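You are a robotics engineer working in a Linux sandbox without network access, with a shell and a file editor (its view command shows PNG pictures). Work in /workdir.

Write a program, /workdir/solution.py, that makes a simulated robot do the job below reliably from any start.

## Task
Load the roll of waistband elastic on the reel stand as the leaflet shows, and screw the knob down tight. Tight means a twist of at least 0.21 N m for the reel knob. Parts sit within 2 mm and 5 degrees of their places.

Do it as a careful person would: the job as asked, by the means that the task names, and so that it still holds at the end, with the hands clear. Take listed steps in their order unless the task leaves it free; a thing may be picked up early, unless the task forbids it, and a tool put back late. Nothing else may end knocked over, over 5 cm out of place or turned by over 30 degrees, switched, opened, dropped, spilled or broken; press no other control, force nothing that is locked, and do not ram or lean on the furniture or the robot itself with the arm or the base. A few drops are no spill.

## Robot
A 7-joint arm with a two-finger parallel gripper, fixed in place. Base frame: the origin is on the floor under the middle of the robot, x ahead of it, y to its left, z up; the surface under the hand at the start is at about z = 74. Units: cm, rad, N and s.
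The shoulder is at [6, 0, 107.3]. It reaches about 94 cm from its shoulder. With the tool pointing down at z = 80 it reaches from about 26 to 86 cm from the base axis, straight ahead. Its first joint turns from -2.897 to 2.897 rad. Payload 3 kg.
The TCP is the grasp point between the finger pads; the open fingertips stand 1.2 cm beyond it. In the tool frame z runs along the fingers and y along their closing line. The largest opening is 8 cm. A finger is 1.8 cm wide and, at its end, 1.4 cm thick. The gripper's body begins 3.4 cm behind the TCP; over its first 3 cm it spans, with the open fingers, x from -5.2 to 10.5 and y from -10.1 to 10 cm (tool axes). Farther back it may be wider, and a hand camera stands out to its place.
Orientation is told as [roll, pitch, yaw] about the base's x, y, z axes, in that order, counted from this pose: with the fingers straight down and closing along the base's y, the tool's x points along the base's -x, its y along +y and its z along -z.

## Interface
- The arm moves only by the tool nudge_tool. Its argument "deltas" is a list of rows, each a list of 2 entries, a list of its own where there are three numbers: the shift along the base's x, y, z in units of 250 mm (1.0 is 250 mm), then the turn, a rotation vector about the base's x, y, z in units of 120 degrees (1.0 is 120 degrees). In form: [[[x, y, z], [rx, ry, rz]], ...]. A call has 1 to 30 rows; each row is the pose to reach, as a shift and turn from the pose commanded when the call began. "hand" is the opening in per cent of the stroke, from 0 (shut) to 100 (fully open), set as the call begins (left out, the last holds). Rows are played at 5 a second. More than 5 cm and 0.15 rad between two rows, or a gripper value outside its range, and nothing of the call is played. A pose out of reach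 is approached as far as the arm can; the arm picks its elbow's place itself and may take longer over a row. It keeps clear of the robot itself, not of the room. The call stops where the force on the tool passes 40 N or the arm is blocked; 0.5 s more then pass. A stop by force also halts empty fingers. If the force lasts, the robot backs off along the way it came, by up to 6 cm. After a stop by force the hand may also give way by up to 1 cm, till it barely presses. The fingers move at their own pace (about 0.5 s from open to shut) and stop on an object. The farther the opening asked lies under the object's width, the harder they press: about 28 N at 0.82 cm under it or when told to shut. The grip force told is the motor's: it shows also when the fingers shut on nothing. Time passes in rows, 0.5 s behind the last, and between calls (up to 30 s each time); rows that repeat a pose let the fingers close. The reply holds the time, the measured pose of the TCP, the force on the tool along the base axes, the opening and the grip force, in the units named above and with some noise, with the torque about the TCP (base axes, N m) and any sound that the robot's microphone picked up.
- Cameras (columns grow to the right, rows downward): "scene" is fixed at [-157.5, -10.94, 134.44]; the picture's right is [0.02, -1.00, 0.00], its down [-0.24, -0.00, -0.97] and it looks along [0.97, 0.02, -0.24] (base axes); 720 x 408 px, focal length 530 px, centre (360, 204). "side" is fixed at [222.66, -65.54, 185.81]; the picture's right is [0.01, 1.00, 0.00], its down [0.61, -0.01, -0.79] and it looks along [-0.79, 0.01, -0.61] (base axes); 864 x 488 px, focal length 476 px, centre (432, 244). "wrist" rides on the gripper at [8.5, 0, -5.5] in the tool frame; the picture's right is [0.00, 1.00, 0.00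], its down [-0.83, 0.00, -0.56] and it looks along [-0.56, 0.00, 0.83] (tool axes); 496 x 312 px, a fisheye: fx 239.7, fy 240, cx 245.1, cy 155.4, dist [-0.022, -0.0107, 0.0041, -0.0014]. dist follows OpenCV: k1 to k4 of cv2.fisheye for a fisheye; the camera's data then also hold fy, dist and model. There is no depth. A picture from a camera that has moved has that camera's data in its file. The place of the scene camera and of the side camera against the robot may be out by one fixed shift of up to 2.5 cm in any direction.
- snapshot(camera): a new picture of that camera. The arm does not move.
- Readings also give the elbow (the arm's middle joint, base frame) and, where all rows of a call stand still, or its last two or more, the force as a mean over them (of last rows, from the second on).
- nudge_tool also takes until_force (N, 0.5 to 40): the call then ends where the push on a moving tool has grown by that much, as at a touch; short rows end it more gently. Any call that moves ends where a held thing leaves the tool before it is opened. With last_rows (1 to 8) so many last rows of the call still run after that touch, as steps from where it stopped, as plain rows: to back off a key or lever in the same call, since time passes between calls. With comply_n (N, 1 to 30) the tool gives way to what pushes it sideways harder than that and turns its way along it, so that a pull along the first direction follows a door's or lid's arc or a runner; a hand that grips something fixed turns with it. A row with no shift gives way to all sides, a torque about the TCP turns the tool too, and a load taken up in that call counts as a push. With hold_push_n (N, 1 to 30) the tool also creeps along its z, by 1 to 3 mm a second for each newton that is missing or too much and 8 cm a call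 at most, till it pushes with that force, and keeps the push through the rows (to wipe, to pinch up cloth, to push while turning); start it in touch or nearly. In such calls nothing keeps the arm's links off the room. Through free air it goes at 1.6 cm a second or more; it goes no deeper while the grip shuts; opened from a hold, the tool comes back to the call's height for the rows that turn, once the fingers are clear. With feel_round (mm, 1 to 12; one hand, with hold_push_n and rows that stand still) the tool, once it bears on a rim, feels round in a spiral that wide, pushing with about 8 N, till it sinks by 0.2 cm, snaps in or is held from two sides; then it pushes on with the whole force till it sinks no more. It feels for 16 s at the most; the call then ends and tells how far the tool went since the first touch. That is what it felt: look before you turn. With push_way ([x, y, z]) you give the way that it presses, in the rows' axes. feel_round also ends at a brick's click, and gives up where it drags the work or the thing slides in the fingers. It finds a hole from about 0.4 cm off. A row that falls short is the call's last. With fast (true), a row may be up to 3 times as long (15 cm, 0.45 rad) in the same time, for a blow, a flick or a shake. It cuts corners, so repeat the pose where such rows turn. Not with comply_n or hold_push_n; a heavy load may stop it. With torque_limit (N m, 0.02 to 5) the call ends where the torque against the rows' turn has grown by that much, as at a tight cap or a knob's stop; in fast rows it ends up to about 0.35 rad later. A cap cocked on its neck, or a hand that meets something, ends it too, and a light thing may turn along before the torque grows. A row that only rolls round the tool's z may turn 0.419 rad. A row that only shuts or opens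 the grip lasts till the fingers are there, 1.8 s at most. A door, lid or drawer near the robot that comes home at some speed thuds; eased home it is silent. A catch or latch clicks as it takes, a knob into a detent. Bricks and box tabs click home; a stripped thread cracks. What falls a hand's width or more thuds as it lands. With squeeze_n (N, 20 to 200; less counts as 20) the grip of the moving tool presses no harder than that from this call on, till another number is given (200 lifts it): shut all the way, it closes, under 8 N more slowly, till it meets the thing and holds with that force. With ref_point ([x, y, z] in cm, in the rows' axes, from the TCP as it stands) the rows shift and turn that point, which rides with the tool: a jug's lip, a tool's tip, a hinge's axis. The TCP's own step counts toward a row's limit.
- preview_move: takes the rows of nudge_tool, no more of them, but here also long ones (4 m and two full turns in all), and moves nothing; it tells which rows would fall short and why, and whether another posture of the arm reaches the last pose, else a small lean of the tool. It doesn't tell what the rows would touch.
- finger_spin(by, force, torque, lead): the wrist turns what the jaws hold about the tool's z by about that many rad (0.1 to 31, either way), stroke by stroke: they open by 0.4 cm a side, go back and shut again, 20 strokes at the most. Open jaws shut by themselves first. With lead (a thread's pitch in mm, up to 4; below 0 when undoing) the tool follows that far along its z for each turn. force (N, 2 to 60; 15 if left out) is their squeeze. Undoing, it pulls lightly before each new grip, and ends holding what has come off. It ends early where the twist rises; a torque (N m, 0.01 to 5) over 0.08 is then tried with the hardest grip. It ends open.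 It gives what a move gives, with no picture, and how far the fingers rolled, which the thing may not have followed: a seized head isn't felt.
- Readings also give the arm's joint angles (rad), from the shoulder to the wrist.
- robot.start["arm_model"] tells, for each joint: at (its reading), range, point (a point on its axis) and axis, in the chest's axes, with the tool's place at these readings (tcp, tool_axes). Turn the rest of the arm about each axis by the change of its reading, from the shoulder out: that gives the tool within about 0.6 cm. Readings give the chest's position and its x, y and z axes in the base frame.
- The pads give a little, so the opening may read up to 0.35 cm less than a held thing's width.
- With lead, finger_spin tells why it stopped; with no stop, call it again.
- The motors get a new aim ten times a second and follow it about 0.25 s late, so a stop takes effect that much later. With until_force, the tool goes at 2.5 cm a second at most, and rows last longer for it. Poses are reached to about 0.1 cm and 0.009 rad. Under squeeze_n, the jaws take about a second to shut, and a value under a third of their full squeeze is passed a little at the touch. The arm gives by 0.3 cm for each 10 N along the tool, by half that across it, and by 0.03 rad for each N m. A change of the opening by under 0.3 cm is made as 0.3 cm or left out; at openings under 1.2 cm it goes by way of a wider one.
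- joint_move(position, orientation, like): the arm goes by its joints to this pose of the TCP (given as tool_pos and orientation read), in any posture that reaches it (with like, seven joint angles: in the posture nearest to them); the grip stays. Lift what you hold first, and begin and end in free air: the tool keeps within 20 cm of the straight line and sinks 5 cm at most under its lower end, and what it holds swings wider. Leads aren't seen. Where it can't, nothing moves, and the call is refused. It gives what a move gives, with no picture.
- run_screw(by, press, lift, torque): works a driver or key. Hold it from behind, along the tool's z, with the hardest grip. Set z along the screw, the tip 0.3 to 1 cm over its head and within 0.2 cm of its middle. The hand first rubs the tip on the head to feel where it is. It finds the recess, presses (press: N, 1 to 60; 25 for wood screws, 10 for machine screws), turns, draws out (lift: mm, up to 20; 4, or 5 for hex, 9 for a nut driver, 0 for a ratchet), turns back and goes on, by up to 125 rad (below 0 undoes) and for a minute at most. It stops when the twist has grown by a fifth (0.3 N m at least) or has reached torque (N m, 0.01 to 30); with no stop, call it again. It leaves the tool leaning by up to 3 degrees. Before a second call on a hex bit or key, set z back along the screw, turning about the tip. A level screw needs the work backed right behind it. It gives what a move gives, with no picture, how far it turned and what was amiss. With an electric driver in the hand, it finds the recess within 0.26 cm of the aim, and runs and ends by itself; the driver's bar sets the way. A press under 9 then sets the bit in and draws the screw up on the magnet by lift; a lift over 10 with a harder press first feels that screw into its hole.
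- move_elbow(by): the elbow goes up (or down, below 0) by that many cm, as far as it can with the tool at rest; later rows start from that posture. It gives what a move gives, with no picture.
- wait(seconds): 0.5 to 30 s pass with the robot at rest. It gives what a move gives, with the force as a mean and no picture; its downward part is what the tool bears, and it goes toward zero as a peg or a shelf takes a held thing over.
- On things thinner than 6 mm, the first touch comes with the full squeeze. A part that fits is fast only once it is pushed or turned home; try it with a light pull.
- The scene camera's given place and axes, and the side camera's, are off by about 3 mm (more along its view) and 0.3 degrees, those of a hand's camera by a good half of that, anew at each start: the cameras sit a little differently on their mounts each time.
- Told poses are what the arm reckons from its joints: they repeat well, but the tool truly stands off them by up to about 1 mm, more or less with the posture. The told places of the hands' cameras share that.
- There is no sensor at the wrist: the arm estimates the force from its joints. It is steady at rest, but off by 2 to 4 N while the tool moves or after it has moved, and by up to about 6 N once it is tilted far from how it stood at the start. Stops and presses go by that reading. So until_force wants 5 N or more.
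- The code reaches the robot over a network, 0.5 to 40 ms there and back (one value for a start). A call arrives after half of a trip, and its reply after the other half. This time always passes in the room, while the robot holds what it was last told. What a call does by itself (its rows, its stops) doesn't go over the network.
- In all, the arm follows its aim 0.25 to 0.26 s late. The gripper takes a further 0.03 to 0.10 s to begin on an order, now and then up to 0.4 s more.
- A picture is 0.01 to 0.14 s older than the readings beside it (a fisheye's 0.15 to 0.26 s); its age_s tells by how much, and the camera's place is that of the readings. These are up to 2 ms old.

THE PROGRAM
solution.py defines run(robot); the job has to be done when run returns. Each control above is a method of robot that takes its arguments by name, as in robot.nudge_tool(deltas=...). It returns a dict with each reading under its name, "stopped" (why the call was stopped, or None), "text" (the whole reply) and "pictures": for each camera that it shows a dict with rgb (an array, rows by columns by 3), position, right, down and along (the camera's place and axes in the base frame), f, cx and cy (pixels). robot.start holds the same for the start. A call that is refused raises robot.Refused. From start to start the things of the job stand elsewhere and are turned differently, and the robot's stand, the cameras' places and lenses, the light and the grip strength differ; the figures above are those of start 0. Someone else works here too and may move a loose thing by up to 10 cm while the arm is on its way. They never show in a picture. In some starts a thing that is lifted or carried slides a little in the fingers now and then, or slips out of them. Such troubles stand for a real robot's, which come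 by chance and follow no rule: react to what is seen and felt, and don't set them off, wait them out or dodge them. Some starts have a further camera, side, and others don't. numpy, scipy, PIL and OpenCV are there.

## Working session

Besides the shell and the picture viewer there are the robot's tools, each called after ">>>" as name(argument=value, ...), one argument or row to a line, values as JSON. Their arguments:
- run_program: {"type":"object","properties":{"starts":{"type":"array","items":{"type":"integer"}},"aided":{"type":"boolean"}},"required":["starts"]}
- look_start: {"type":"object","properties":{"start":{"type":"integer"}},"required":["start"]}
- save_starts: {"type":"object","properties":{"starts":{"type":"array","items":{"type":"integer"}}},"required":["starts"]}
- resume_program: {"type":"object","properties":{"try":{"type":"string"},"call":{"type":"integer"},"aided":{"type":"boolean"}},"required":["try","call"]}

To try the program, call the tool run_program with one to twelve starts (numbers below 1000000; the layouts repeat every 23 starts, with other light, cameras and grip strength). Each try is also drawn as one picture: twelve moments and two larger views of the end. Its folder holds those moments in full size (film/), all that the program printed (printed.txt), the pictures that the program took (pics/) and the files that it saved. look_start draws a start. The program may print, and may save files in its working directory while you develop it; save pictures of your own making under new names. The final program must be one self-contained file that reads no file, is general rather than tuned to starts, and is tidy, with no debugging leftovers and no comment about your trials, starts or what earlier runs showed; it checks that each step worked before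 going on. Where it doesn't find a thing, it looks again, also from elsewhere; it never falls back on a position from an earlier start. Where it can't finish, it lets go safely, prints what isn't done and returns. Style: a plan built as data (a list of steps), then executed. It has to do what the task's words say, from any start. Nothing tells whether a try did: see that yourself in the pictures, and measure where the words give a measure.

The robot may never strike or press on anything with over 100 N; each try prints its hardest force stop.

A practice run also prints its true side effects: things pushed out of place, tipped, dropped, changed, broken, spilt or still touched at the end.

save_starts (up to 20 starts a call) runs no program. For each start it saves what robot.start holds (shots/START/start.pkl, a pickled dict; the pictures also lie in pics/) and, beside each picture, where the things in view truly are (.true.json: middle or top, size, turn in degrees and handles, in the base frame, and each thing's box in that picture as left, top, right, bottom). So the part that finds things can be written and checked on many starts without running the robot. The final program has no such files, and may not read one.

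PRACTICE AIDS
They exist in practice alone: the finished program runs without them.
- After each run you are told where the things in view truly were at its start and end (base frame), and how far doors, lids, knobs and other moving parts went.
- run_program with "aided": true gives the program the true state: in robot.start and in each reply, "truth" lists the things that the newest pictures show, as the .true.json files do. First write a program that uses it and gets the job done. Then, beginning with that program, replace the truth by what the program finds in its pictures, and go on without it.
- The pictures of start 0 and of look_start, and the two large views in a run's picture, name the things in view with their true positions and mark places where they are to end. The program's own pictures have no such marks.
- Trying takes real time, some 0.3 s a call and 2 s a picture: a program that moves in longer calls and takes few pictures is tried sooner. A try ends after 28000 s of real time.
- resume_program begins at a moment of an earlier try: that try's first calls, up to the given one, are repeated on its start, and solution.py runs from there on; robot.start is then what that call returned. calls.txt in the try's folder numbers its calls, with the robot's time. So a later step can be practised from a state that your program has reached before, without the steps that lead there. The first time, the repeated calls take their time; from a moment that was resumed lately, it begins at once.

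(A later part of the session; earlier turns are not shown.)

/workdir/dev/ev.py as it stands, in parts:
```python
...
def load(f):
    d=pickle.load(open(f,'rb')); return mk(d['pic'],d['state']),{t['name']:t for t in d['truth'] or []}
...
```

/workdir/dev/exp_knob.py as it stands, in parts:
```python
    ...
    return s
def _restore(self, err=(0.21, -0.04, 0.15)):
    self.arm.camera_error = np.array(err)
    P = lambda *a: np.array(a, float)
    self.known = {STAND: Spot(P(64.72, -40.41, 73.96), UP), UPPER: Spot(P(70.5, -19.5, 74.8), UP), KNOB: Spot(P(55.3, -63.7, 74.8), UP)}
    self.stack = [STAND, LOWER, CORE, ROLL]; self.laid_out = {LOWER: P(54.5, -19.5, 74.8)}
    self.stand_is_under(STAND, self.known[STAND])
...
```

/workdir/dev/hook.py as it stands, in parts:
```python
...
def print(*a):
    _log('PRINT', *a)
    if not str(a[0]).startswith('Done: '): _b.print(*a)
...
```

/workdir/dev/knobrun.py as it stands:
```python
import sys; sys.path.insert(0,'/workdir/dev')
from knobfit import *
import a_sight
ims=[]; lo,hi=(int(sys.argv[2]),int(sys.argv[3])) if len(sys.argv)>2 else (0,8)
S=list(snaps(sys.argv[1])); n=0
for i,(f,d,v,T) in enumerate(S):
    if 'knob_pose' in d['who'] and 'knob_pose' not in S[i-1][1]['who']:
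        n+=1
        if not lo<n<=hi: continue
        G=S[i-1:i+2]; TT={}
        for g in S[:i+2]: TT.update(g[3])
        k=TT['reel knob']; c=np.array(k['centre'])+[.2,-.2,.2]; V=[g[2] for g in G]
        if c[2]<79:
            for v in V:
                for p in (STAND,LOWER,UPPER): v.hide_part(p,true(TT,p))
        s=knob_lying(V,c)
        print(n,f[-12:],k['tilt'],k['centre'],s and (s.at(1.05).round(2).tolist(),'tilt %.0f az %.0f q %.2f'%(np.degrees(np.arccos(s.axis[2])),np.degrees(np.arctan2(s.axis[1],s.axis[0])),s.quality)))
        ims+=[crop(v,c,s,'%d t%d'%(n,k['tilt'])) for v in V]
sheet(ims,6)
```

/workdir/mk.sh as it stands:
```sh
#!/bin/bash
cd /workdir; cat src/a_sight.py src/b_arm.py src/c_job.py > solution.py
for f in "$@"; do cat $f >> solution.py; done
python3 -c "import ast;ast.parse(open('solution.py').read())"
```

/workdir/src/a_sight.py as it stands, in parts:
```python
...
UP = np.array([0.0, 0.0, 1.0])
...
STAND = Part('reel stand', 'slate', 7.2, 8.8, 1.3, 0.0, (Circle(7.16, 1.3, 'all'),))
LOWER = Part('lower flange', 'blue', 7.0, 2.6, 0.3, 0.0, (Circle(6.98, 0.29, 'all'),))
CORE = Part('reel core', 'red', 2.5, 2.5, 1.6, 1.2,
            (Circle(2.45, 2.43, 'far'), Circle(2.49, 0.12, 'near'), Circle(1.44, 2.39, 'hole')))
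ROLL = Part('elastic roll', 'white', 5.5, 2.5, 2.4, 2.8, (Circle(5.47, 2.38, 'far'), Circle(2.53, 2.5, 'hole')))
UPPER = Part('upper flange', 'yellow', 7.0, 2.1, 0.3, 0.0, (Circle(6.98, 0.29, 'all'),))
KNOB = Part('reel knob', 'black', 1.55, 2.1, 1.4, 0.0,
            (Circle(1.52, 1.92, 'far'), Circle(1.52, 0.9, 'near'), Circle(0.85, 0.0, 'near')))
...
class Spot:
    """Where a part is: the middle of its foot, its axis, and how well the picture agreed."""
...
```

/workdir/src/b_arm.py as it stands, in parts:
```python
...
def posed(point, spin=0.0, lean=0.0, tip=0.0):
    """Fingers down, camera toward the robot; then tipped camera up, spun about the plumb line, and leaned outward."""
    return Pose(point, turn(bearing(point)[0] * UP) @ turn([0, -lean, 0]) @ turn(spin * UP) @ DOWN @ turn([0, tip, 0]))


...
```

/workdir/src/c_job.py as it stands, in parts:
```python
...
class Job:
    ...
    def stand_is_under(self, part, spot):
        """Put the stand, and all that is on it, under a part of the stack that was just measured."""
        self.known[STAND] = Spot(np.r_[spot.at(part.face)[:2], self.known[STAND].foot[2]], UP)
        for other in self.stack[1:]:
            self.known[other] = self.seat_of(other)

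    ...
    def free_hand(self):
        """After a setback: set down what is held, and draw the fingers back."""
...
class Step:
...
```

```bash
cd /workdir && python3 -c "
import pickle;print(pickle.load(open('runs/015_start83/snap_038.pkl','rb'))['err'])" && python3 - <<'E'
import pickle
err=pickle.load(open('/workdir/runs/015_start83/snap_038.pkl','rb'))['err']
s=open('/workdir/dev/exp_knob.py').read()
s=s[:s.index('def _restore')]+'''def _restore(self):
    self.arm.camera_error = np.array(%s)
    P = lambda *a: np.array(a, float)
    self.known = {STAND: Spot(P(62.55, -39.1, 73.98), UP), KNOB: Spot(P(57.5, -53.7, 74.0), UP)}
    self.stack = [STAND, LOWER, CORE, ROLL, UPPER]; self.laid_out = {LOWER: P(50.8, -20.7, 74.8), UPPER: P(70.5, -19.5, 74.8)}
    self.taken_at = {KNOB: posed(P(53.5, -64, 76.6), -0.8, 0.05)}
    self.stand_is_under(STAND, self.known[STAND]); self.free_hand()
PLAN = (Step('restore', _restore),) + PLAN[-2:]
''' % err.round(3).tolist()
open('/workdir/dev/exp_83.py','w').write(s)
E
./mk.sh dev/hook.py dev/exp_83.py
```

```text
[-0.07299977  0.13340803  0.00131903]
```

>>> resume_program(
  try="015_start83",
  call=90,
  aided=true,
)

```text
start 83: the program ran to its end; ended at 543 s after 118 calls; force stops 0; side effects: none; picture: runs/021_start83/film.png
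truly, at the start (base frame, cm): reel stand middle [62.6, -39.1, 78.4], turned -102.0 degrees; lower flange middle [50.8, -20.7, 76.1], turned -171.0 degrees; reel core middle [53.5, -56.0, 76.0], turned -90.0 degrees; elastic roll middle [71.4, -56.1, 76.0], turned 82.0 degrees; upper flange middle [70.5, -19.5, 75.8], turned -90.0 degrees; reel knob middle [53.5, -64.0, 75.8], turned -90.0 degrees
truly, at the end (base frame, cm): reel stand middle [62.6, -39.1, 78.4], turned -102.0 degrees; lower flange middle [62.6, -39.1, 78.3], turned 179.0 degrees; reel core middle [62.6, -39.1, 78.5], turned -75.0 degrees; elastic roll middle [62.6, -39.1, 78.5], turned 88.0 degrees; upper flange middle [62.5, -39.1, 80.8], turned -110.0 degrees; reel knob middle [62.6, -39.1, 82.9], turned 44.0 degrees; flange board middle [62.5, -19.5, 74.4], turned -90.0 degrees; elastic board middle [61.0, -59.5, 74.4], turned -90.0 degrees; leaflet middle [89.5, -39.5, 87.3], turned -90.0 degrees
Trying again: the reel knob is not in the jaws.
Trying again: the reel knob is not in the jaws.
```

```bash
cd /workdir; grep -h "PRINT\|LYING\|STOP\|shut<right\|creep<right\|TRUE reel knob" runs/021*/log.txt | cut -c1-200 | head -60; python3 dev/knobrun.py '021*' 0 10 >/dev/null
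```

```text
      TRUE reel knob [59.8, -62.5, 75.9] tilt 180 yaw 163.0 [74.8, 76.9] 
PRINT Done: restore.
   LYING (array([ 59.67, -62.5 ,  75.91]), 'tilt 179', 'az 85', 'q 0.00') true ([59.8, -62.5, 75.8], 180, 163.0)
173.3 creep<right_knob<knob_in_the_open 18 {'until_force': 7} [59.66, -62.51, 76.52] [-0.002, -0.44, -0.861] F [-1.1, 2.6, 1.0] Mz -0.16 gap 4.59  
174.6 shut<right_knob<knob_in_the_open 3 {'hand': 0} [59.66, -62.51, 76.53] [-0.002, -0.44, -0.861] F [-1.1, 2.6, 1.2] Mz -0.16 gap 3.13  
      TRUE reel knob [56.2, -34.3, 86.3] tilt 136 yaw -137.0 [84.3, 88.4] in hand [0.2  0.02 0.68]
183.9 carry<right_knob<knob_in_the_open 15 {} [60.61, -20.23, 86.84] [-0.009, 0.871, 1.202] F [0.2, -1.6, 1.5] Mz -0.29 gap 0.0 STOP stopped in row 13: the held thing left the tool; the commanded pose
      TRUE reel knob [59.0, -12.7, 76.1] tilt 179 yaw 40.0 [74.9, 77.2] in hand [-12.37   4.23   1.95]
PRINT Trying again: the reel knob is not in the jaws.
      TRUE reel knob [58.9, -12.5, 75.8] tilt 180 yaw 25.0 [74.8, 76.9] 
   LYING (array([ 58.78, -12.5 ,  75.83]), 'tilt 178', 'az 31', 'q 0.00') true ([58.9, -12.5, 75.8], 180, 25.0)
218.3 creep<right_knob<knob_in_the_open 18 {'until_force': 7} [58.79, -12.51, 76.44] [0.002, -0.435, 0.555] F [-1.9, 1.1, 1.9] Mz 0.02 gap 4.59  
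219.6 shut<right_knob<knob_in_the_open 3 {'hand': 0} [58.79, -12.51, 76.44] [0.002, -0.435, 0.555] F [-2.0, 1.1, 1.7] Mz 0.01 gap 3.1  
      TRUE reel knob [60.5, -20.7, 86.6] tilt 105 yaw 44.0 [84.6, 88.6] in hand [ 0.22 -0.08  0.57]
      TRUE reel knob [60.5, -20.7, 78.1] tilt 105 yaw 44.0 [76.1, 80.1] in hand [ 0.23 -0.04  0.61]
      TRUE reel knob [60.4, -20.6, 76.6] tilt 105 yaw 44.0 [74.6, 78.6] in hand [0.15 0.04 0.59]
      TRUE reel knob [61.1, -20.4, 76.4] tilt 90 yaw 162.0 [74.4, 78.3] 
   LYING (array([ 61.11, -20.4 ,  76.36]), 'tilt 90', 'az -109', 'q 0.00') true ([61.2, -20.4, 76.3], 90, 161.0)
267.5 creep<right_knob<knob_in_the_open 18 {'until_force': 7} [60.99, -20.71, 76.5] [0.003, 0.698, -1.932] F [-1.5, 0.6, 1.8] Mz -0.06 gap 4.59  
268.9 shut<right_knob<knob_in_the_open 3 {'hand': 0} [61.0, -20.72, 76.5] [0.003, 0.698, -1.932] F [-1.6, 0.7, 1.8] Mz -0.06 gap 3.08  
      TRUE reel knob [61.1, -20.3, 76.4] tilt 88 yaw 166.0 [74.4, 78.4] 
273.3 carry<right_knob<knob_in_the_open 24 {} [60.63, -20.29, 86.81] [0.0, -0.379, -1.915] F [-0.8, 0.0, 1.0] Mz -0.11 gap 0.0 STOP stopped in row 21: the held thing left the tool; the commanded pose 
      TRUE reel knob [69.7, -21.5, 76.4] tilt 79 yaw 49.0 [74.0, 78.8] in hand [5.64 8.95 8.96]
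PRINT Trying again: the reel knob is not in the jaws.
      TRUE reel knob [68.6, -22.7, 76.4] tilt 90 yaw -146.0 [74.4, 78.5] 
   LYING (array([ 68.48, -22.66,  76.43]), 'tilt 90', 'az -56', 'q 0.00') true ([68.6, -22.7, 76.4], 90, -146.0)
311.8 creep<right_knob<knob_in_the_open 18 {'until_force': 7} [68.71, -22.94, 76.46] [0.0, -0.087, -1.049] F [-2.4, 0.6, 0.6] Mz -0.02 gap 4.59  
313.1 shut<right_knob<knob_in_the_open 3 {'hand': 0} [68.71, -22.94, 76.46] [0.0, -0.087, -1.049] F [-2.4, 0.5, 0.5] Mz -0.02 gap 3.08  
      TRUE reel knob [60.8, -19.8, 86.6] tilt 70 yaw 118.0 [84.4, 88.9] in hand [0.38 0.03 0.04]
      TRUE reel knob [60.7, -19.8, 77.9] tilt 70 yaw 118.0 [75.7, 80.2] in hand [ 0.37 -0.07  0.09]
      TRUE reel knob [60.8, -19.8, 76.4] tilt 70 yaw 118.0 [74.1, 78.6] in hand [ 0.28 -0.    0.05]
      TRUE reel knob [61.0, -17.4, 75.8] tilt 0 yaw 94.0 [74.8, 76.9] 
   LYING (array([ 60.94, -17.39,  75.89]), 'tilt 1', 'az 71', 'q 0.00') true ([61.0, -17.4, 75.8], 0, 94.0)
      TRUE reel knob [62.6, -39.2, 85.3] tilt 0 yaw 77.0 [84.3, 86.4] in hand [-0.13 -0.02  0.88]
      TRUE reel knob [62.6, -39.1, 84.3] tilt 0 yaw 77.0 [83.3, 85.4] in hand [-0.12 -0.05  0.87]
366.5 creep<lower<start_knob 14 {'until_force': 7} [62.53, -39.05, 84.58] [0.0, -0.004, -0.6] F [-2.0, 1.0, 2.1] Mz 0.05 gap 3.08 STOP stopped in row 10: the force on the tool changed by as much as wa
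      TRUE reel knob [62.6, -39.1, 83.7] tilt 0 yaw 74.0 [82.6, 84.7] in hand [-0.08 -0.    0.88]
369.4 feel_for_hole<start_knob<fasten 3 {'hold_push_n': 5, 'feel_round': 4} [62.52, -39.04, 84.58] [-0.002, -0.007, -0.609] F [-1.3, 0.8, 2.7] Mz 0.04 gap 3.08 STOP stopped in row 3: it sank and bears
      TRUE reel knob [62.6, -39.1, 83.3] tilt 0 yaw -48.0 [82.2, 84.3] 
      TRUE reel knob [62.6, -39.1, 83.0] tilt 0 yaw 130.0 [81.9, 84.0] 
536.8 screw<fasten<carry_out 0 {'by': 31.0, 'force': 15, 'torque': 0.3, 'lead': 1.25} [62.6, -39.15, 83.68] [0.0, -0.002, -1.051] F [-2.2, 0.4, 0.8] Mz -0.22 gap 4.78 STOP the twist at the wrist rose 
PRINT Done: screw the knob down tight.
PRINT Done: take the hand clear and check the reel.
```

View /tmp/a.png

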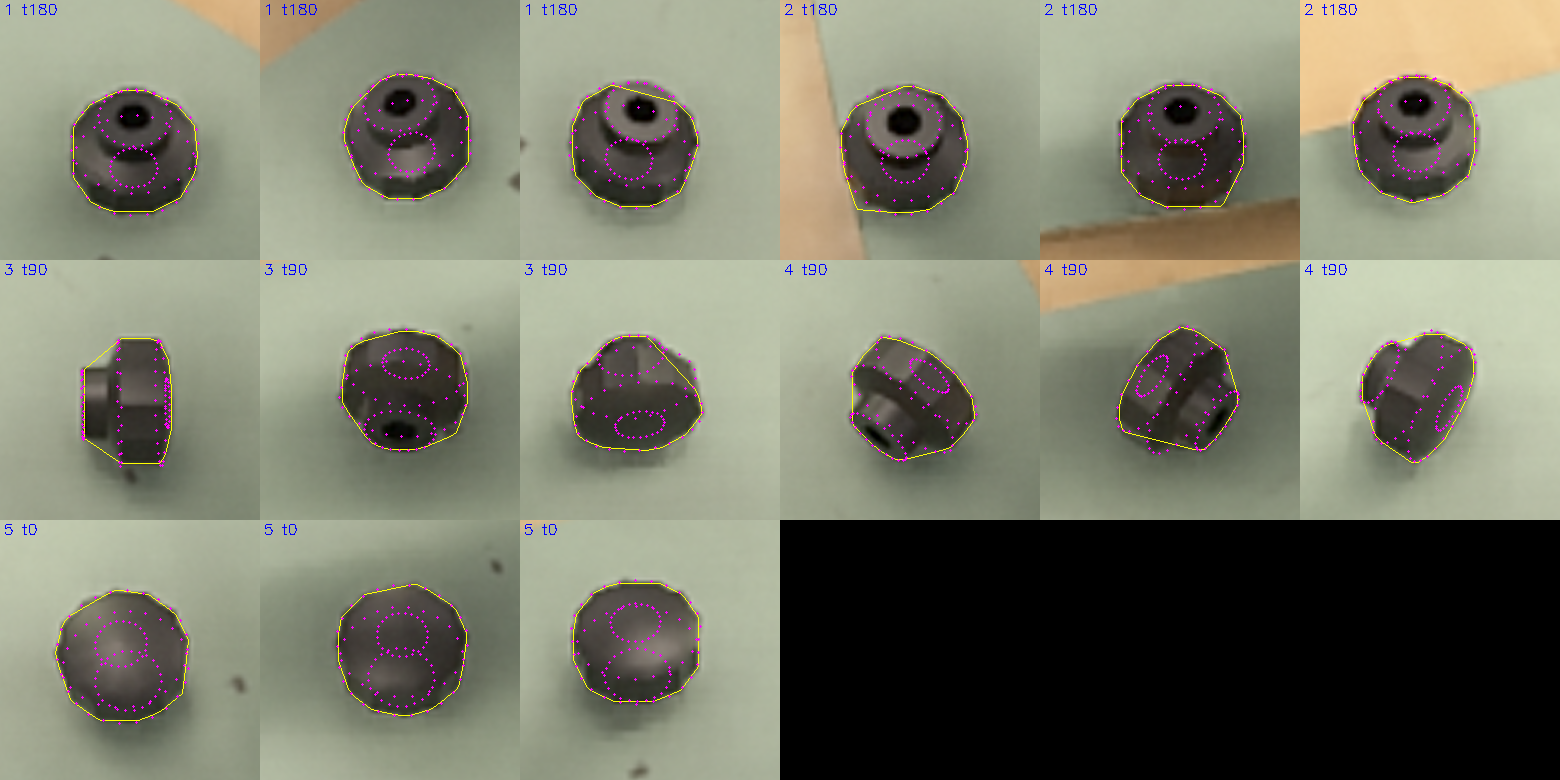

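```bash
cd /workdir && cat mk.sh && wc -l src/*.py dev/hook.py && cat src/a_sight.py
```

```text
#!/bin/bash
cd /workdir; cat src/a_sight.py src/b_arm.py src/c_job.py > solution.py
for f in "$@"; do cat $f >> solution.py; done
python3 -c "import ast;ast.parse(open('solution.py').read())"
  309 src/a_sight.py
  142 src/b_arm.py
  716 src/c_job.py
   53 dev/hook.py
 1220 total
"""Load the roll of elastic on the reel stand and screw the knob down tight.

All parts are round, so each is found in the wrist camera's pictures by its colour and then
measured by fitting its circular edges. Units are cm, rad and N, in the robot's base frame.
"""
from contextlib import suppress
from dataclasses import dataclass, replace
from itertools import product

import cv2
import numpy as np
from scipy.ndimage import gaussian_filter1d
from scipy.optimize import least_squares
from scipy.spatial.transform import Rotation

UP = np.array([0.0, 0.0, 1.0])
TABLE = 74.0
BOARD = TABLE + 0.8      # the top of the boards on which the parts are laid out


# ---------------------------------------------------------------- the parts

@dataclass(frozen=True)
class Circle:
    """A round edge of a part: the 'far' or 'near' half of its outline, 'all' round, or a 'hole'."""
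    radius: float
    height: float
    side: str


@dataclass(frozen=True)
class Part:
    """A round part. Heights count from its foot."""
    name: str
    colour: str
    radius: float
    height: float
    face: float          # height of the disc that shows from above
    bore: float          # radius of the middle that does not show its colour
    circles: tuple


STAND = Part('reel stand', 'slate', 7.2, 8.8, 1.3, 0.0, (Circle(7.16, 1.3, 'all'),))
LOWER = Part('lower flange', 'blue', 7.0, 2.6, 0.3, 0.0, (Circle(6.98, 0.29, 'all'),))
CORE = Part('reel core', 'red', 2.5, 2.5, 1.6, 1.2,
            (Circle(2.45, 2.43, 'far'), Circle(2.49, 0.12, 'near'), Circle(1.44, 2.39, 'hole')))
ROLL = Part('elastic roll', 'white', 5.5, 2.5, 2.4, 2.8, (Circle(5.47, 2.38, 'far'), Circle(2.53, 2.5, 'hole')))
UPPER = Part('upper flange', 'yellow', 7.0, 2.1, 0.3, 0.0, (Circle(6.98, 0.29, 'all'),))
KNOB = Part('reel knob', 'black', 1.55, 2.1, 1.4, 0.0,
            (Circle(1.52, 1.92, 'far'), Circle(1.52, 0.9, 'near'), Circle(0.85, 0.0, 'near')))
KNOB_CROWN = replace(KNOB, circles=KNOB.circles[:1])      # on the reel, the knob's lower edges lie in shadow
KNOB_OUTLINE = ((0.85, 0.0), (1.55, 0.9), (1.55, 1.9), (0.6, 2.08))      # radius and height of its corners
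PARTS = (STAND, LOWER, CORE, ROLL, UPPER, KNOB)


@dataclass
class Spot:
    """Where a part is: the middle of its foot, its axis, and how well the picture agreed."""
    foot: np.ndarray
    axis: np.ndarray
    quality: float = 0.0

    def at(self, height):
        return self.foot + height * self.axis

    def spokes(self, count):
        first = unit(np.cross(self.axis, [0.6, 0.8, 0.01]))
        angles = np.arange(count)[:, None] * 2 * np.pi / count
        return np.cos(angles) * first + np.sin(angles) * np.cross(self.axis, first)


def unit(vectors):
    return vectors / np.maximum(np.linalg.norm(vectors, axis=-1, keepdims=True), 1e-9)


def turn(vector):
    return Rotation.from_rotvec(vector).as_matrix()


def ramp(value, zero, one):
    return np.clip((value - zero) / (one - zero), 0, 1)


# ---------------------------------------------------------------- seeing

class View:
    """One wrist picture: its fisheye camera, its colours, and which pixels are not hidden."""

    def __init__(self, picture, tcp, tool, gap):
        self.image = np.asarray(picture['rgb'], np.float32)
        self.origin = np.array(picture['position'], float)
        self.axes = np.array([picture['right'], picture['down'], picture['along']], float)
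        self.focal = np.array([picture['f'], picture.get('fy', picture['f'])])
        self.centre = np.array([picture['cx'], picture['cy']])
        self.warp = np.r_[np.array(picture['dist'])[::-1], 1.0]
        rows, columns = np.indices(self.image.shape[:2])
        self.clear = (np.hypot(columns - self.centre[0], rows - self.centre[1]) < 1.05 * self.focal[0]).astype(np.uint8)
        self.clear[:3] = self.clear[-3:] = self.clear[:, :3] = self.clear[:, -3:] = 0
        palm = np.array([[2.6, y, -3.2] for y in np.linspace(-12, 12, 25)])
        outline = self.project(tcp + palm @ tool.T)
        self.clear[rows > np.interp(columns, outline[:, 0], outline[:, 1])] = 0
        for side in (-1, 1):
            corners = [[x * half, side * (gap / 2 + y), z] for x in (-1, 1) for half, y, z in
                       ((0.7, 0.0, 1.1), (0.7, 1.3, 1.1), (0.9, 0.0, -0.7), (1.1, 0.9, -3.2), (1.1, 2.6, -3.2))]
            self.hide(tcp + np.array(corners) @ tool.T)
        self.light = cv2.GaussianBlur(self.image.mean(axis=2), (0, 0), 0.7) + 8
        self.colours = self.colour_maps()

    def colour_maps(self):
        """For each colour, how much each pixel looks like it, from 0 to 1."""
        smooth = cv2.GaussianBlur(self.image, (0, 0), 0.8)
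        logs = np.log(smooth + 8)
        red, blue = logs[..., 0] - logs[..., 1], logs[..., 2] - logs[..., 1]
        light = smooth.max(axis=2)
        light /= max(np.percentile(light[self.clear > 0], 85), 1.0)
        return {
            'blue': ramp(blue, 0.09, 0.2),
            'yellow': ramp(-blue - 1.3 * np.maximum(red, 0), 0.2, 0.35),
            'red': ramp(red + 0.5 * blue, 0.1, 0.22),
            'slate': ramp(light, 0.88, 0.66) * ramp(blue - red, -0.2, -0.04) * ramp(blue, 0.2, 0.1),
            'black': ramp(light, 0.55, 0.33) * ramp(np.hypot(red, blue), 0.9, 0.6),
            'white': ramp(light, 0.4, 0.55) * ramp(red, -0.04, 0.0) * ramp(red - blue, 0.42, 0.28)
                     * ramp(blue, 0.15, 0.05),
            'ground': ramp(light, 0.35, 0.55) * np.maximum(ramp(red, 0.0, -0.04), ramp(blue, -0.16, -0.26)),
        }

    def project(self, points):
        local = (points - self.origin) @ self.axes.T
        off_axis = np.maximum(np.hypot(local[..., 0], local[..., 1]), 1e-9)
        angle = np.arctan2(off_axis, local[..., 2])
        spread = angle * np.polyval(self.warp, angle ** 2)
        return local[..., :2] * (spread / off_axis)[..., None] * self.focal + self.centre

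    def hide(self, points):
        """Leave out the pixels that the hull of these points covers."""
        hull = cv2.convexHull(self.project(points).round().astype(np.int32))
        cv2.fillConvexPoly(self.clear, hull, 0)
        cv2.polylines(self.clear, [hull], True, 0, 5)

    def hide_part(self, part, spot):
        wall = (0.0, part.height) if part.bore else (0.0, part.face)
        self.hide(np.vstack([spot.at(height) + part.radius * spot.spokes(48) for height in wall]))

    @staticmethod
    def sample(layer, pixels):
        pixels = pixels.astype(np.float32)
        return cv2.remap(layer, pixels[..., 0], pixels[..., 1], cv2.INTER_LINEAR)

    def shows(self, pixels):
        return self.sample(self.clear.astype(np.float32), np.atleast_3d(pixels.T).T).reshape(pixels.shape[:-1]) > 0.99


def edge_points(view, part, spot, reach):
    """Search across each circle of the part, up to reach cm, for where its edge really is."""
    found = []
    for circle in part.circles:
        radius, height, side = circle.radius, circle.height, circle.side
        spokes = spot.spokes(96 if radius > 3 else 48 if radius > 1 else 24)
        points = spot.at(height) + radius * spokes
        facing = np.sum(unit(view.origin - points) * spokes, axis=1)
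        pixels = view.project(points)
        keep = view.shows(pixels) & {'far': facing < -0.05, 'near': facing > 0.15}.get(side, True)
        for other in part.circles:
            if side == other.side == 'near' and other is not circle:
                rays, middle = points - view.origin, spot.at(other.height) - view.origin
                crossings = rays * (middle @ spot.axis / (rays @ spot.axis))[:, None]
                keep &= np.linalg.norm(crossings - middle, axis=1) > other.radius + 0.05
        if not keep.any():
            continue
        spokes, points, pixels = spokes[keep], points[keep], pixels[keep]
        along = unit(view.project(points + 0.01 * np.cross(spot.axis, spokes)) - pixels)
        across = np.c_[along[:, 1], -along[:, 0]]
        across *= np.sign(np.sum((view.project(points + 0.01 * spokes) - pixels) * across, axis=1))[:, None]
        across *= -1 if side == 'hole' else 1
        span = max(2.0, reach * view.focal[0] / np.linalg.norm(view.origin - spot.at(height)))
        steps = np.arange(-span - 2.5, span + 2.51, 0.25)
        lines = pixels[:, None] + steps[:, None] * across[:, None]
        profile = np.mean([view.sample(view.image, lines + k * along[:, None]) for k in (-1, 0, 1)], axis=0)
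        slope = np.linalg.norm(gaussian_filter1d(profile, 2.5, axis=1, order=1), axis=2)[:, 10:-10]
        colour = view.sample(view.colours[part.colour], lines)
        fall = np.clip(colour[:, :-20] - colour[:, 20:], 0, 1) if side != 'hole' else np.ones_like(slope)
        peak = (slope >= np.roll(slope, 1, axis=1)) & (slope >= np.roll(slope, -1, axis=1))
        peak[:, [0, -1]] = False
        merit = np.sqrt(slope) * (0.1 + fall) * peak * view.shows(lines)[:, 10:-10]
        best = np.clip(merit.argmax(axis=1), 1, slope.shape[1] - 2)
        each = np.arange(len(best))
        before, top, after = (slope[each, best + k] for k in (-1, 0, 1))
        offset = steps[best + 10] + 0.125 * np.clip((before - after) / np.minimum(before - 2 * top + after, -1e-6), -2, 2)
        weight = (merit[each, best] > 0) * ramp(top, 0.2, 1.0) * (0.2 + 0.8 * ramp(fall[each, best], 0.0, 0.4))
        found.append((view, height, radius * spokes, pixels + offset[:, None] * across, across, weight, span))
    return found


def measure(views, part, guess, reach=1.0, sway=(2.0, 1.0, 0.1)):
    """Fit the part's circles to the pictures. sway: how far off the guess may be (across, up, tilt)."""
    spot, pivot = guess, part.face
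    trust = 1 / np.array([sway[0], sway[0], sway[1], sway[2], sway[2]])
    start = np.r_[guess.at(pivot), 0.0, 0.0]
    tilts = guess.spokes(4)[:2]
    state = start
    for share in (1.0, 0.6, 0.3, 0.15, 0.0, 0.0):
        edges = [edge for view in views for edge in edge_points(view, part, spot, share * reach)]
        weights = np.concatenate([edge[5] for edge in edges] or [[]])
        if weights.sum() < 6:
            return Spot(guess.foot, guess.axis, 0.0)
        undo = turn(state[3:] @ tilts).T
        blur = max(0.4, 0.15 * max(edge[6] for edge in edges))

        def misses(x):
            rotation = turn(x[3:] @ tilts)
            middle = [x[:3] + (height - pivot) * (rotation @ guess.axis) for _, height, *_ in edges]
            return np.concatenate([np.sum((view.project(centre + arms @ (rotation @ undo).T) - pixels) * across, axis=1)
                                   for centre, (view, _, arms, pixels, across, *_) in zip(middle, edges)])

        def costs(x):
            miss = misses(x) / blur
            return np.r_[np.sign(miss) * np.sqrt(np.log1p(miss ** 2) * weights * 16 / len(miss)), (x - start) * trust]

        state = start + least_squares(lambda step: costs(start + step), state - start, method='lm', max_nfev=120).x
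        axis = turn(state[3:] @ tilts) @ guess.axis
        spot = Spot(state[:3] - pivot * axis, axis)
    spot.quality = float(np.sum(weights * ramp(np.abs(misses(state)), 1.5, 0.8)) / max(len(weights), 20))
    return spot


def candidates(view, part, base, count=4, cell=0.25):
    """Places in the view where a disc of the part's size and colour lies, if its foot is at height base."""
    depth = view.origin[2] - base - part.face
    middle = view.origin[:2] + 0.7 * depth * unit(view.axes[2, :2])
    steps = np.arange(-1.8 * depth, 1.8 * depth, cell)
    x, y = np.meshgrid(middle[0] + steps, middle[1] + steps, indexing='ij')
    pixels = view.project(np.stack([x, y, np.full_like(x, base + part.face)], axis=-1))
    seen = (view.shows(pixels) & (np.hypot(x - view.origin[0], y - view.origin[1]) < 1.9 * depth)).astype(np.float32)
    colour = view.sample(view.colours[part.colour], pixels).astype(np.float32)
    ground = view.sample(view.colours['ground'], pixels).astype(np.float32)
    half = np.arange(-int((part.radius + 2.5) / cell), int((part.radius + 2.5) / cell) + 1) * cell
    distance = np.hypot(*np.meshgrid(half, half))

    def mean(layer, zone):
        kernel = (zone / zone.sum()).astype(np.float32)
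        share = cv2.filter2D(seen, -1, kernel, borderType=cv2.BORDER_CONSTANT)
        total = cv2.filter2D(layer * seen, -1, kernel, borderType=cv2.BORDER_CONSTANT)
        return total / np.maximum(share, 0.05), share

    inside, share = mean(colour, (distance < part.radius - 0.2) & (distance >= part.bore))
    around = (distance > part.radius + 0.5) & (distance < part.radius + 2.5)
    score = (inside - mean(colour, around)[0]) * ramp(share, 0.2, 0.6) * (0.5 + 0.5 * mean(ground, around)[0])
    places = []
    for _ in range(count):
        best = np.unravel_index(score.argmax(), score.shape)
        if score[best] < 0.15:
            break
        places.append((float(score[best]), Spot(np.array([x[best], y[best], base]), UP)))
        score[np.hypot(x - x[best], y - y[best]) < part.radius + 1] = 0
    return places


def knob_points(spot):
    """Points on the corners of the knob's outline."""
    return np.vstack([spot.at(height) + radius * spot.spokes(24) for radius, height in KNOB_OUTLINE])


def dark_edges(view, middle):
    """The pixels, as columns and rows, on the sharp edges of the dark thing about a point. Specks are left out."""
    rows, columns = np.indices(view.clear.shape)
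    centre, scale = view.project(middle), view.focal[0] / np.linalg.norm(view.origin - middle)
    distance = np.hypot(columns - centre[0], rows - centre[1]) / scale
    light, ring = view.light, cv2.getStructuringElement(cv2.MORPH_ELLIPSE, (5, 5))
    lightest, darkest = cv2.dilate(light, ring), cv2.erode(light, ring)
    dark = darkest < np.minimum(0.6 * lightest, 1.3 * np.median(light[distance < 1.3]))
    edges = view.clear * (dark & (light < (lightest + darkest) / 2) & (distance < 2.6))
    _, labels, boxes, _ = cv2.connectedComponentsWithStats(edges)
    return np.argwhere(edges * (boxes[:, 2:4].max(axis=1) > scale)[labels])[:, ::-1]


def knob_lying(views, middle):
    """How the knob lies, whichever way up: by its outline, and by the black bore in its foot. None if unseen."""
    angles = np.arange(32) * np.pi / 16
    fan = np.array([np.cos(angles), np.sin(angles)])
    outlines = []
    for view in views:
        edges = dark_edges(view, middle)
        if len(edges) > 60:
            ends = edges[(edges @ fan).argmax(axis=0)]
            outlines.append((view, np.sum(ends * fan.T, axis=1) + 0.4, view.shows(ends + 2 * fan.T)))
    if len(outlines) < 2:
        return None

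    def placed(x, axis):
        axis = unit(axis + x[3:] @ Spot(middle, axis).spokes(4)[:2])
        return Spot(middle + x[:3] - KNOB.face * axis, axis)

    def misses(x, axis):
        points = knob_points(placed(x, axis))
        return np.concatenate([((view.project(points) @ fan).max(axis=0) - reach)[shown]
                               for view, reach, shown in outlines] + [x[:3], 8 * x[3:]])

    fallen = [turn(heading * UP) @ turn([0, tilt, 0]) @ UP for heading in angles[::4] for tilt in (0.85, 1.6)]
    fits = []
    for axis in [UP, -UP] + fallen:
        fit = least_squares(misses, np.zeros(5), args=(axis,), loss='cauchy', max_nfev=25)
        spot, cost = placed(fit.x, axis), fit.cost / len(fit.fun)
        for view, *_ in outlines:
            if unit(spot.foot - view.origin) @ spot.axis > 0.5:
                bore_and_rim = view.project(np.vstack([spot.foot, spot.foot + 0.65 * spot.spokes(8)]))
                shades = view.sample(view.light, bore_and_rim[None])[0]
                cost += 0.3 * (ramp(shades[0] / np.median(shades[1:]), 0.55, 0.85) - 0.5)
        fits.append((cost, spot))
    return min(fits, key=lambda fit: fit[0])[1]
```

```bash
cd /workdir && cat src/b_arm.py && cat dev/hook.py && cat dev/sum.sh
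```

```text
# ---------------------------------------------------------------- moving

SHOULDER = np.array([6.0, 0.0, 107.3])
DOWN = np.diag([-1.0, 1.0, -1.0])       # the tool's axes with the fingers straight down


@dataclass
class Pose:
    """The TCP and the tool's axes, as columns."""
    point: np.ndarray
    axes: np.ndarray

    def shifted(self, by):
        return Pose(self.point + by, self.axes)

    def drawn_back(self, distance):
        return self.shifted(-distance * self.axes[:, 2])

    def at_height(self, z):
        return self.shifted((z - self.point[2]) * UP)

    def to_base(self, spot):
        return Spot(self.point + self.axes @ spot.foot, self.axes @ spot.axis)

    def to_tool(self, spot):
        return Spot((spot.foot - self.point) @ self.axes, spot.axis @ self.axes)

    def in_reach(self, spare=0.8):
        """The wrist lies 21 cm behind and 8.8 cm beside the TCP, at most 71.9 cm from the shoulder."""
        arm = self.point - SHOULDER
        along = arm @ self.axes[:, 2]
        return np.hypot(along - 21.0, np.sqrt(arm @ arm - along ** 2) - 8.8) < 71.9 - spare


def bearing(point):
    """Direction and level distance of a point from the shoulder."""
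    x, y = point[:2] - SHOULDER[:2]
    return np.arctan2(y, x), np.hypot(x, y)


def point_at(direction, distance, z):
    return np.array([SHOULDER[0] + distance * np.cos(direction), SHOULDER[1] + distance * np.sin(direction), z])


def posed(point, spin=0.0, lean=0.0, tip=0.0):
    """Fingers down, camera toward the robot; then tipped camera up, spun about the plumb line, and leaned outward."""
    return Pose(point, turn(bearing(point)[0] * UP) @ turn([0, -lean, 0]) @ turn(spin * UP) @ DOWN @ turn([0, tip, 0]))


def path(start, end, pace, eased):
    """Poses from start to end, round the shoulder, so that the wrist never passes its stop."""
    ends = []
    for pose in (start, end):
        twist = Rotation.from_matrix(posed(pose.point).axes.T @ pose.axes).as_rotvec()
        ends.append(np.r_[bearing(pose.point), pose.point[2], twist])
    change = ends[1] - ends[0]
    length = np.linalg.norm([change[0] * max(ends[0][1], ends[1][1]), change[1], change[2]])
    angle = abs(change[0]) + np.linalg.norm(change[3:])
    count = int(np.ceil(max(length / pace, angle / 0.095, 1)))
    poses = []
    for share in np.arange(1, count + 1) / count:
        state = ends[0] + change * (share * share * (3 - 2 * share) if eased else share)
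        point = point_at(*state[:3])
        poses.append(Pose(point, posed(point).axes @ turn(state[3:])))
    return poses


class Arm:
    """The robot's controls, in poses."""

    def __init__(self, robot):
        self.robot = robot
        self.reading = robot.start
        self.aim = self.pose
        self.camera_error = np.zeros(3)

    @property
    def pose(self):
        axes = Rotation.from_euler('xyz', self.reading['orientation']).as_matrix() @ DOWN
        return Pose(np.array(self.reading['tool_pos'], float), axes)

    @property
    def gap(self):
        return self.reading['finger_gap']

    def play(self, poses, **options):
        """One call through these poses. True if it got to the last."""
        rows = [[list((pose.point - self.aim.point) / 25.0),
                 list(Rotation.from_matrix(pose.axes @ self.aim.axes.T).as_rotvec() / np.radians(120))]
                for pose in poses]
        self.reading = self.robot.nudge_tool(deltas=rows, **options)
        shift = np.linalg.norm(self.pose.point - poses[-1].point)
        twist = Rotation.from_matrix(self.pose.axes.T @ poses[-1].axes).magnitude()
        stopped = bool(self.reading['stopped'])
        self.aim = self.pose if stopped or shift > 0.2 or twist > 0.014 else poses[-1]
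        return not stopped and shift < 1.2

    def move(self, *goals, pace=3.0, rest=2, eased=True, **options):
        """Go through the goals and stand still for some rows. True if it got there."""
        poses = [pose for ends in zip((self.aim,) + goals, goals) for pose in path(*ends, pace, eased)]
        poses += [goals[-1]] * rest
        return all(self.play(poses[first:first + 30], **options) for first in range(0, len(poses), 30))

    def creep(self, goal, pace=0.3, rest=1, force=7):
        """Go slowly and stop at a touch. True if there was none."""
        return self.move(goal, pace=pace, rest=rest, eased=False, until_force=force)

    def open_to(self, width):
        self.play([self.aim], hand=min(width / 8.0, 1.0) * 100)

    def shut(self):
        self.play([self.aim] * 3, hand=0)

    def feel_for_hole(self, push):
        """Push lightly and feel round for the hole. True if the held part sank in, or is held sideways."""
        touch = self.pose.point
        self.play([self.aim] * 3, hold_push_n=push, feel_round=4)
        self.aim = self.pose
        return 'sank' in (self.reading['stopped'] or '') or np.linalg.norm((self.pose.point - touch)[:2]) < 0.2

    def drag(self, by, push):
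        """Press on what is under the fingertips, and slide it a short, level way."""
        self.play([self.aim] * 8, hold_push_n=push)
        goal = self.pose.point + by
        for _ in range(4):
            left = (goal - self.pose.point) * [1, 1, 0]
            if left @ unit(by) > 0.03:
                self.play([self.aim.shifted(left)] * 3, hold_push_n=push)

    def screw(self, angle, torque, pitch):
        """Turn what is between the jaws, stroke by stroke. True if the twist rose to the torque."""
        self.reading = self.robot.finger_spin(by=angle, force=15, torque=torque, lead=float(np.sign(angle) * pitch))
        self.aim = self.pose
        return 'torque asked' in (self.reading['stopped'] or '')

    def look(self):
        picture = dict(self.robot.snapshot(camera='wrist')['pictures']['wrist'])
        axes = np.array([picture['right'], picture['down'], picture['along']])
        picture['position'] = picture['position'] + self.camera_error @ axes
        return View(picture, self.pose.point, self.pose.axes, self.gap)


import pickle as _pk, builtins as _b, sys as _sys, traceback as _tb
_LOG = open('log.txt', 'w'); _T = {}; _N = [0]; _JOB = [None]
def _log(*a): _b.print(*a, file=_LOG, flush=True)
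def print(*a):
    _log('PRINT', *a)
    if not str(a[0]).startswith('Done: '): _b.print(*a)
np.set_printoptions(precision=2, suppress=True)
def _who():
    f = _sys._getframe(2); names = []
    while f and len(names) < 9:
        if f.f_code.co_name not in ('<genexpr>', '<listcomp>', 'play', 'move', 'call', 'run', '_run'): names.append(f.f_code.co_name)
        f = f.f_back
    return '<'.join(names[:3])
_KNOWN = ('stopped', 'text', 'clock', 'tool_pos', 'orientation', 'force', 'torque', 'finger_gap', 'grasp_force', 'joint angles', 'elbow', "joints allow a turn about the tool's z of", 'chest position', 'chest axes', 'truth', 'pictures', 'mean force')
class _Robot:
    def __init__(s, r): s._r = r; s.start = r.start; s.Refused = r.Refused; s.last = r.start; s.truth(r.start, 'start')
    def truth(s, r, tag):
        for t in r.get('truth') or []:
            o = _T.get(t['name']); _T[t['name']] = t
            if t['name'] in [p.name for p in PARTS] or 'board' in t['name'] or 'leaflet' in t['name']:
                if o is None or np.abs(np.subtract(o['centre'], t['centre'])).max() > 0.15 or abs(o['tilt'] - t['tilt']) > 1:
                    rel = ''
                    if _JOB[0] and _JOB[0].held and _JOB[0].held.name == t['name']:
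                        p = Pose(np.array(s.last['tool_pos']), Rotation.from_euler('xyz', s.last['orientation']).as_matrix() @ DOWN); rel = 'in hand %s' % ((t['centre'] - p.point) @ p.axes)
                    _log('      TRUE', t['name'], t['centre'], 'tilt', t['tilt'], 'yaw', t['yaw'], t['foot_top_z'], rel)
    def __getattr__(s, name):
        def call(**kw):
            r = getattr(s._r, name)(**kw); who = _who()
            if name == 'snapshot':
                j = _JOB[0]
                _pk.dump(dict(pic=r['pictures'][kw['camera']], truth=r.get('truth'), state={k: v for k, v in s.last.items() if k != 'pictures'}, err=j.arm.camera_error.copy() if j else None, who=who, held=j.held.name if j and j.held else None), open('snap_%03d.pkl' % _N[0], 'wb'))
                _log('snap', _N[0], who); _N[0] += 1
            elif 'tool_pos' in r:
                s.last = r
                _log('%.1f' % r['clock'], who, len(kw.get('deltas', [])), {k: (round(v, 2) if isinstance(v, float) else v) for k, v in kw.items() if k != 'deltas'}, r['tool_pos'], r['orientation'], 'F', r['force'], 'Mz', r['torque'][2], 'gap', r['finger_gap'], 'STOP %s' % r['stopped'] if r['stopped'] else '', {k: v for k, v in r.items() if k not in _KNOWN} or '')
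            s.truth(r, name)
            return r
        return call
_measure = measure
def measure(views, part, guess, *a, **k):
    m = _measure(views, part, guess, *a, **k); t = _T.get(part.name)
    _log('   fit', part.name, _who.__call__() if 0 else _sys._getframe(1).f_code.co_name, len(views), m.foot, 'tilt', np.degrees(m.axis[:2]), 'q %.2f' % m.quality, 'moved', m.foot - guess.foot, 'err %s' % (m.at(part.height / 2) - [*t['centre'][:2], np.mean(t['foot_top_z']) if not t['tilt'] else t['centre'][2]]) if t else '')
    return m
_init = Job.__init__
def _init2(self, robot): _init(self, robot); _JOB[0] = self
Job.__init__ = _init2
_run = run
def run(robot):
    try: _run(_Robot(robot))
    except Exception: _log(_tb.format_exc()); raise
    _log('camera error', _JOB[0].arm.camera_error)
#!/bin/bash
# summary of logs: prints, stops, final clock
for d in "$@"; do echo "== $d"; awk '/^[0-9]+\.[0-9] /{t=$1} /^PRINT/{ if ($0 !~ /Done:/) print t, $0; else printf "%s ", t} /STOP/ && !/force on the tool changed/ && !/it sank/ {s=$0; sub(/.*STOP/,"",s); print "\n  ", $1, $2, "STOP", substr(s,1,70)} /Traceback|Error/{print}' $d/log.txt; echo; done
```

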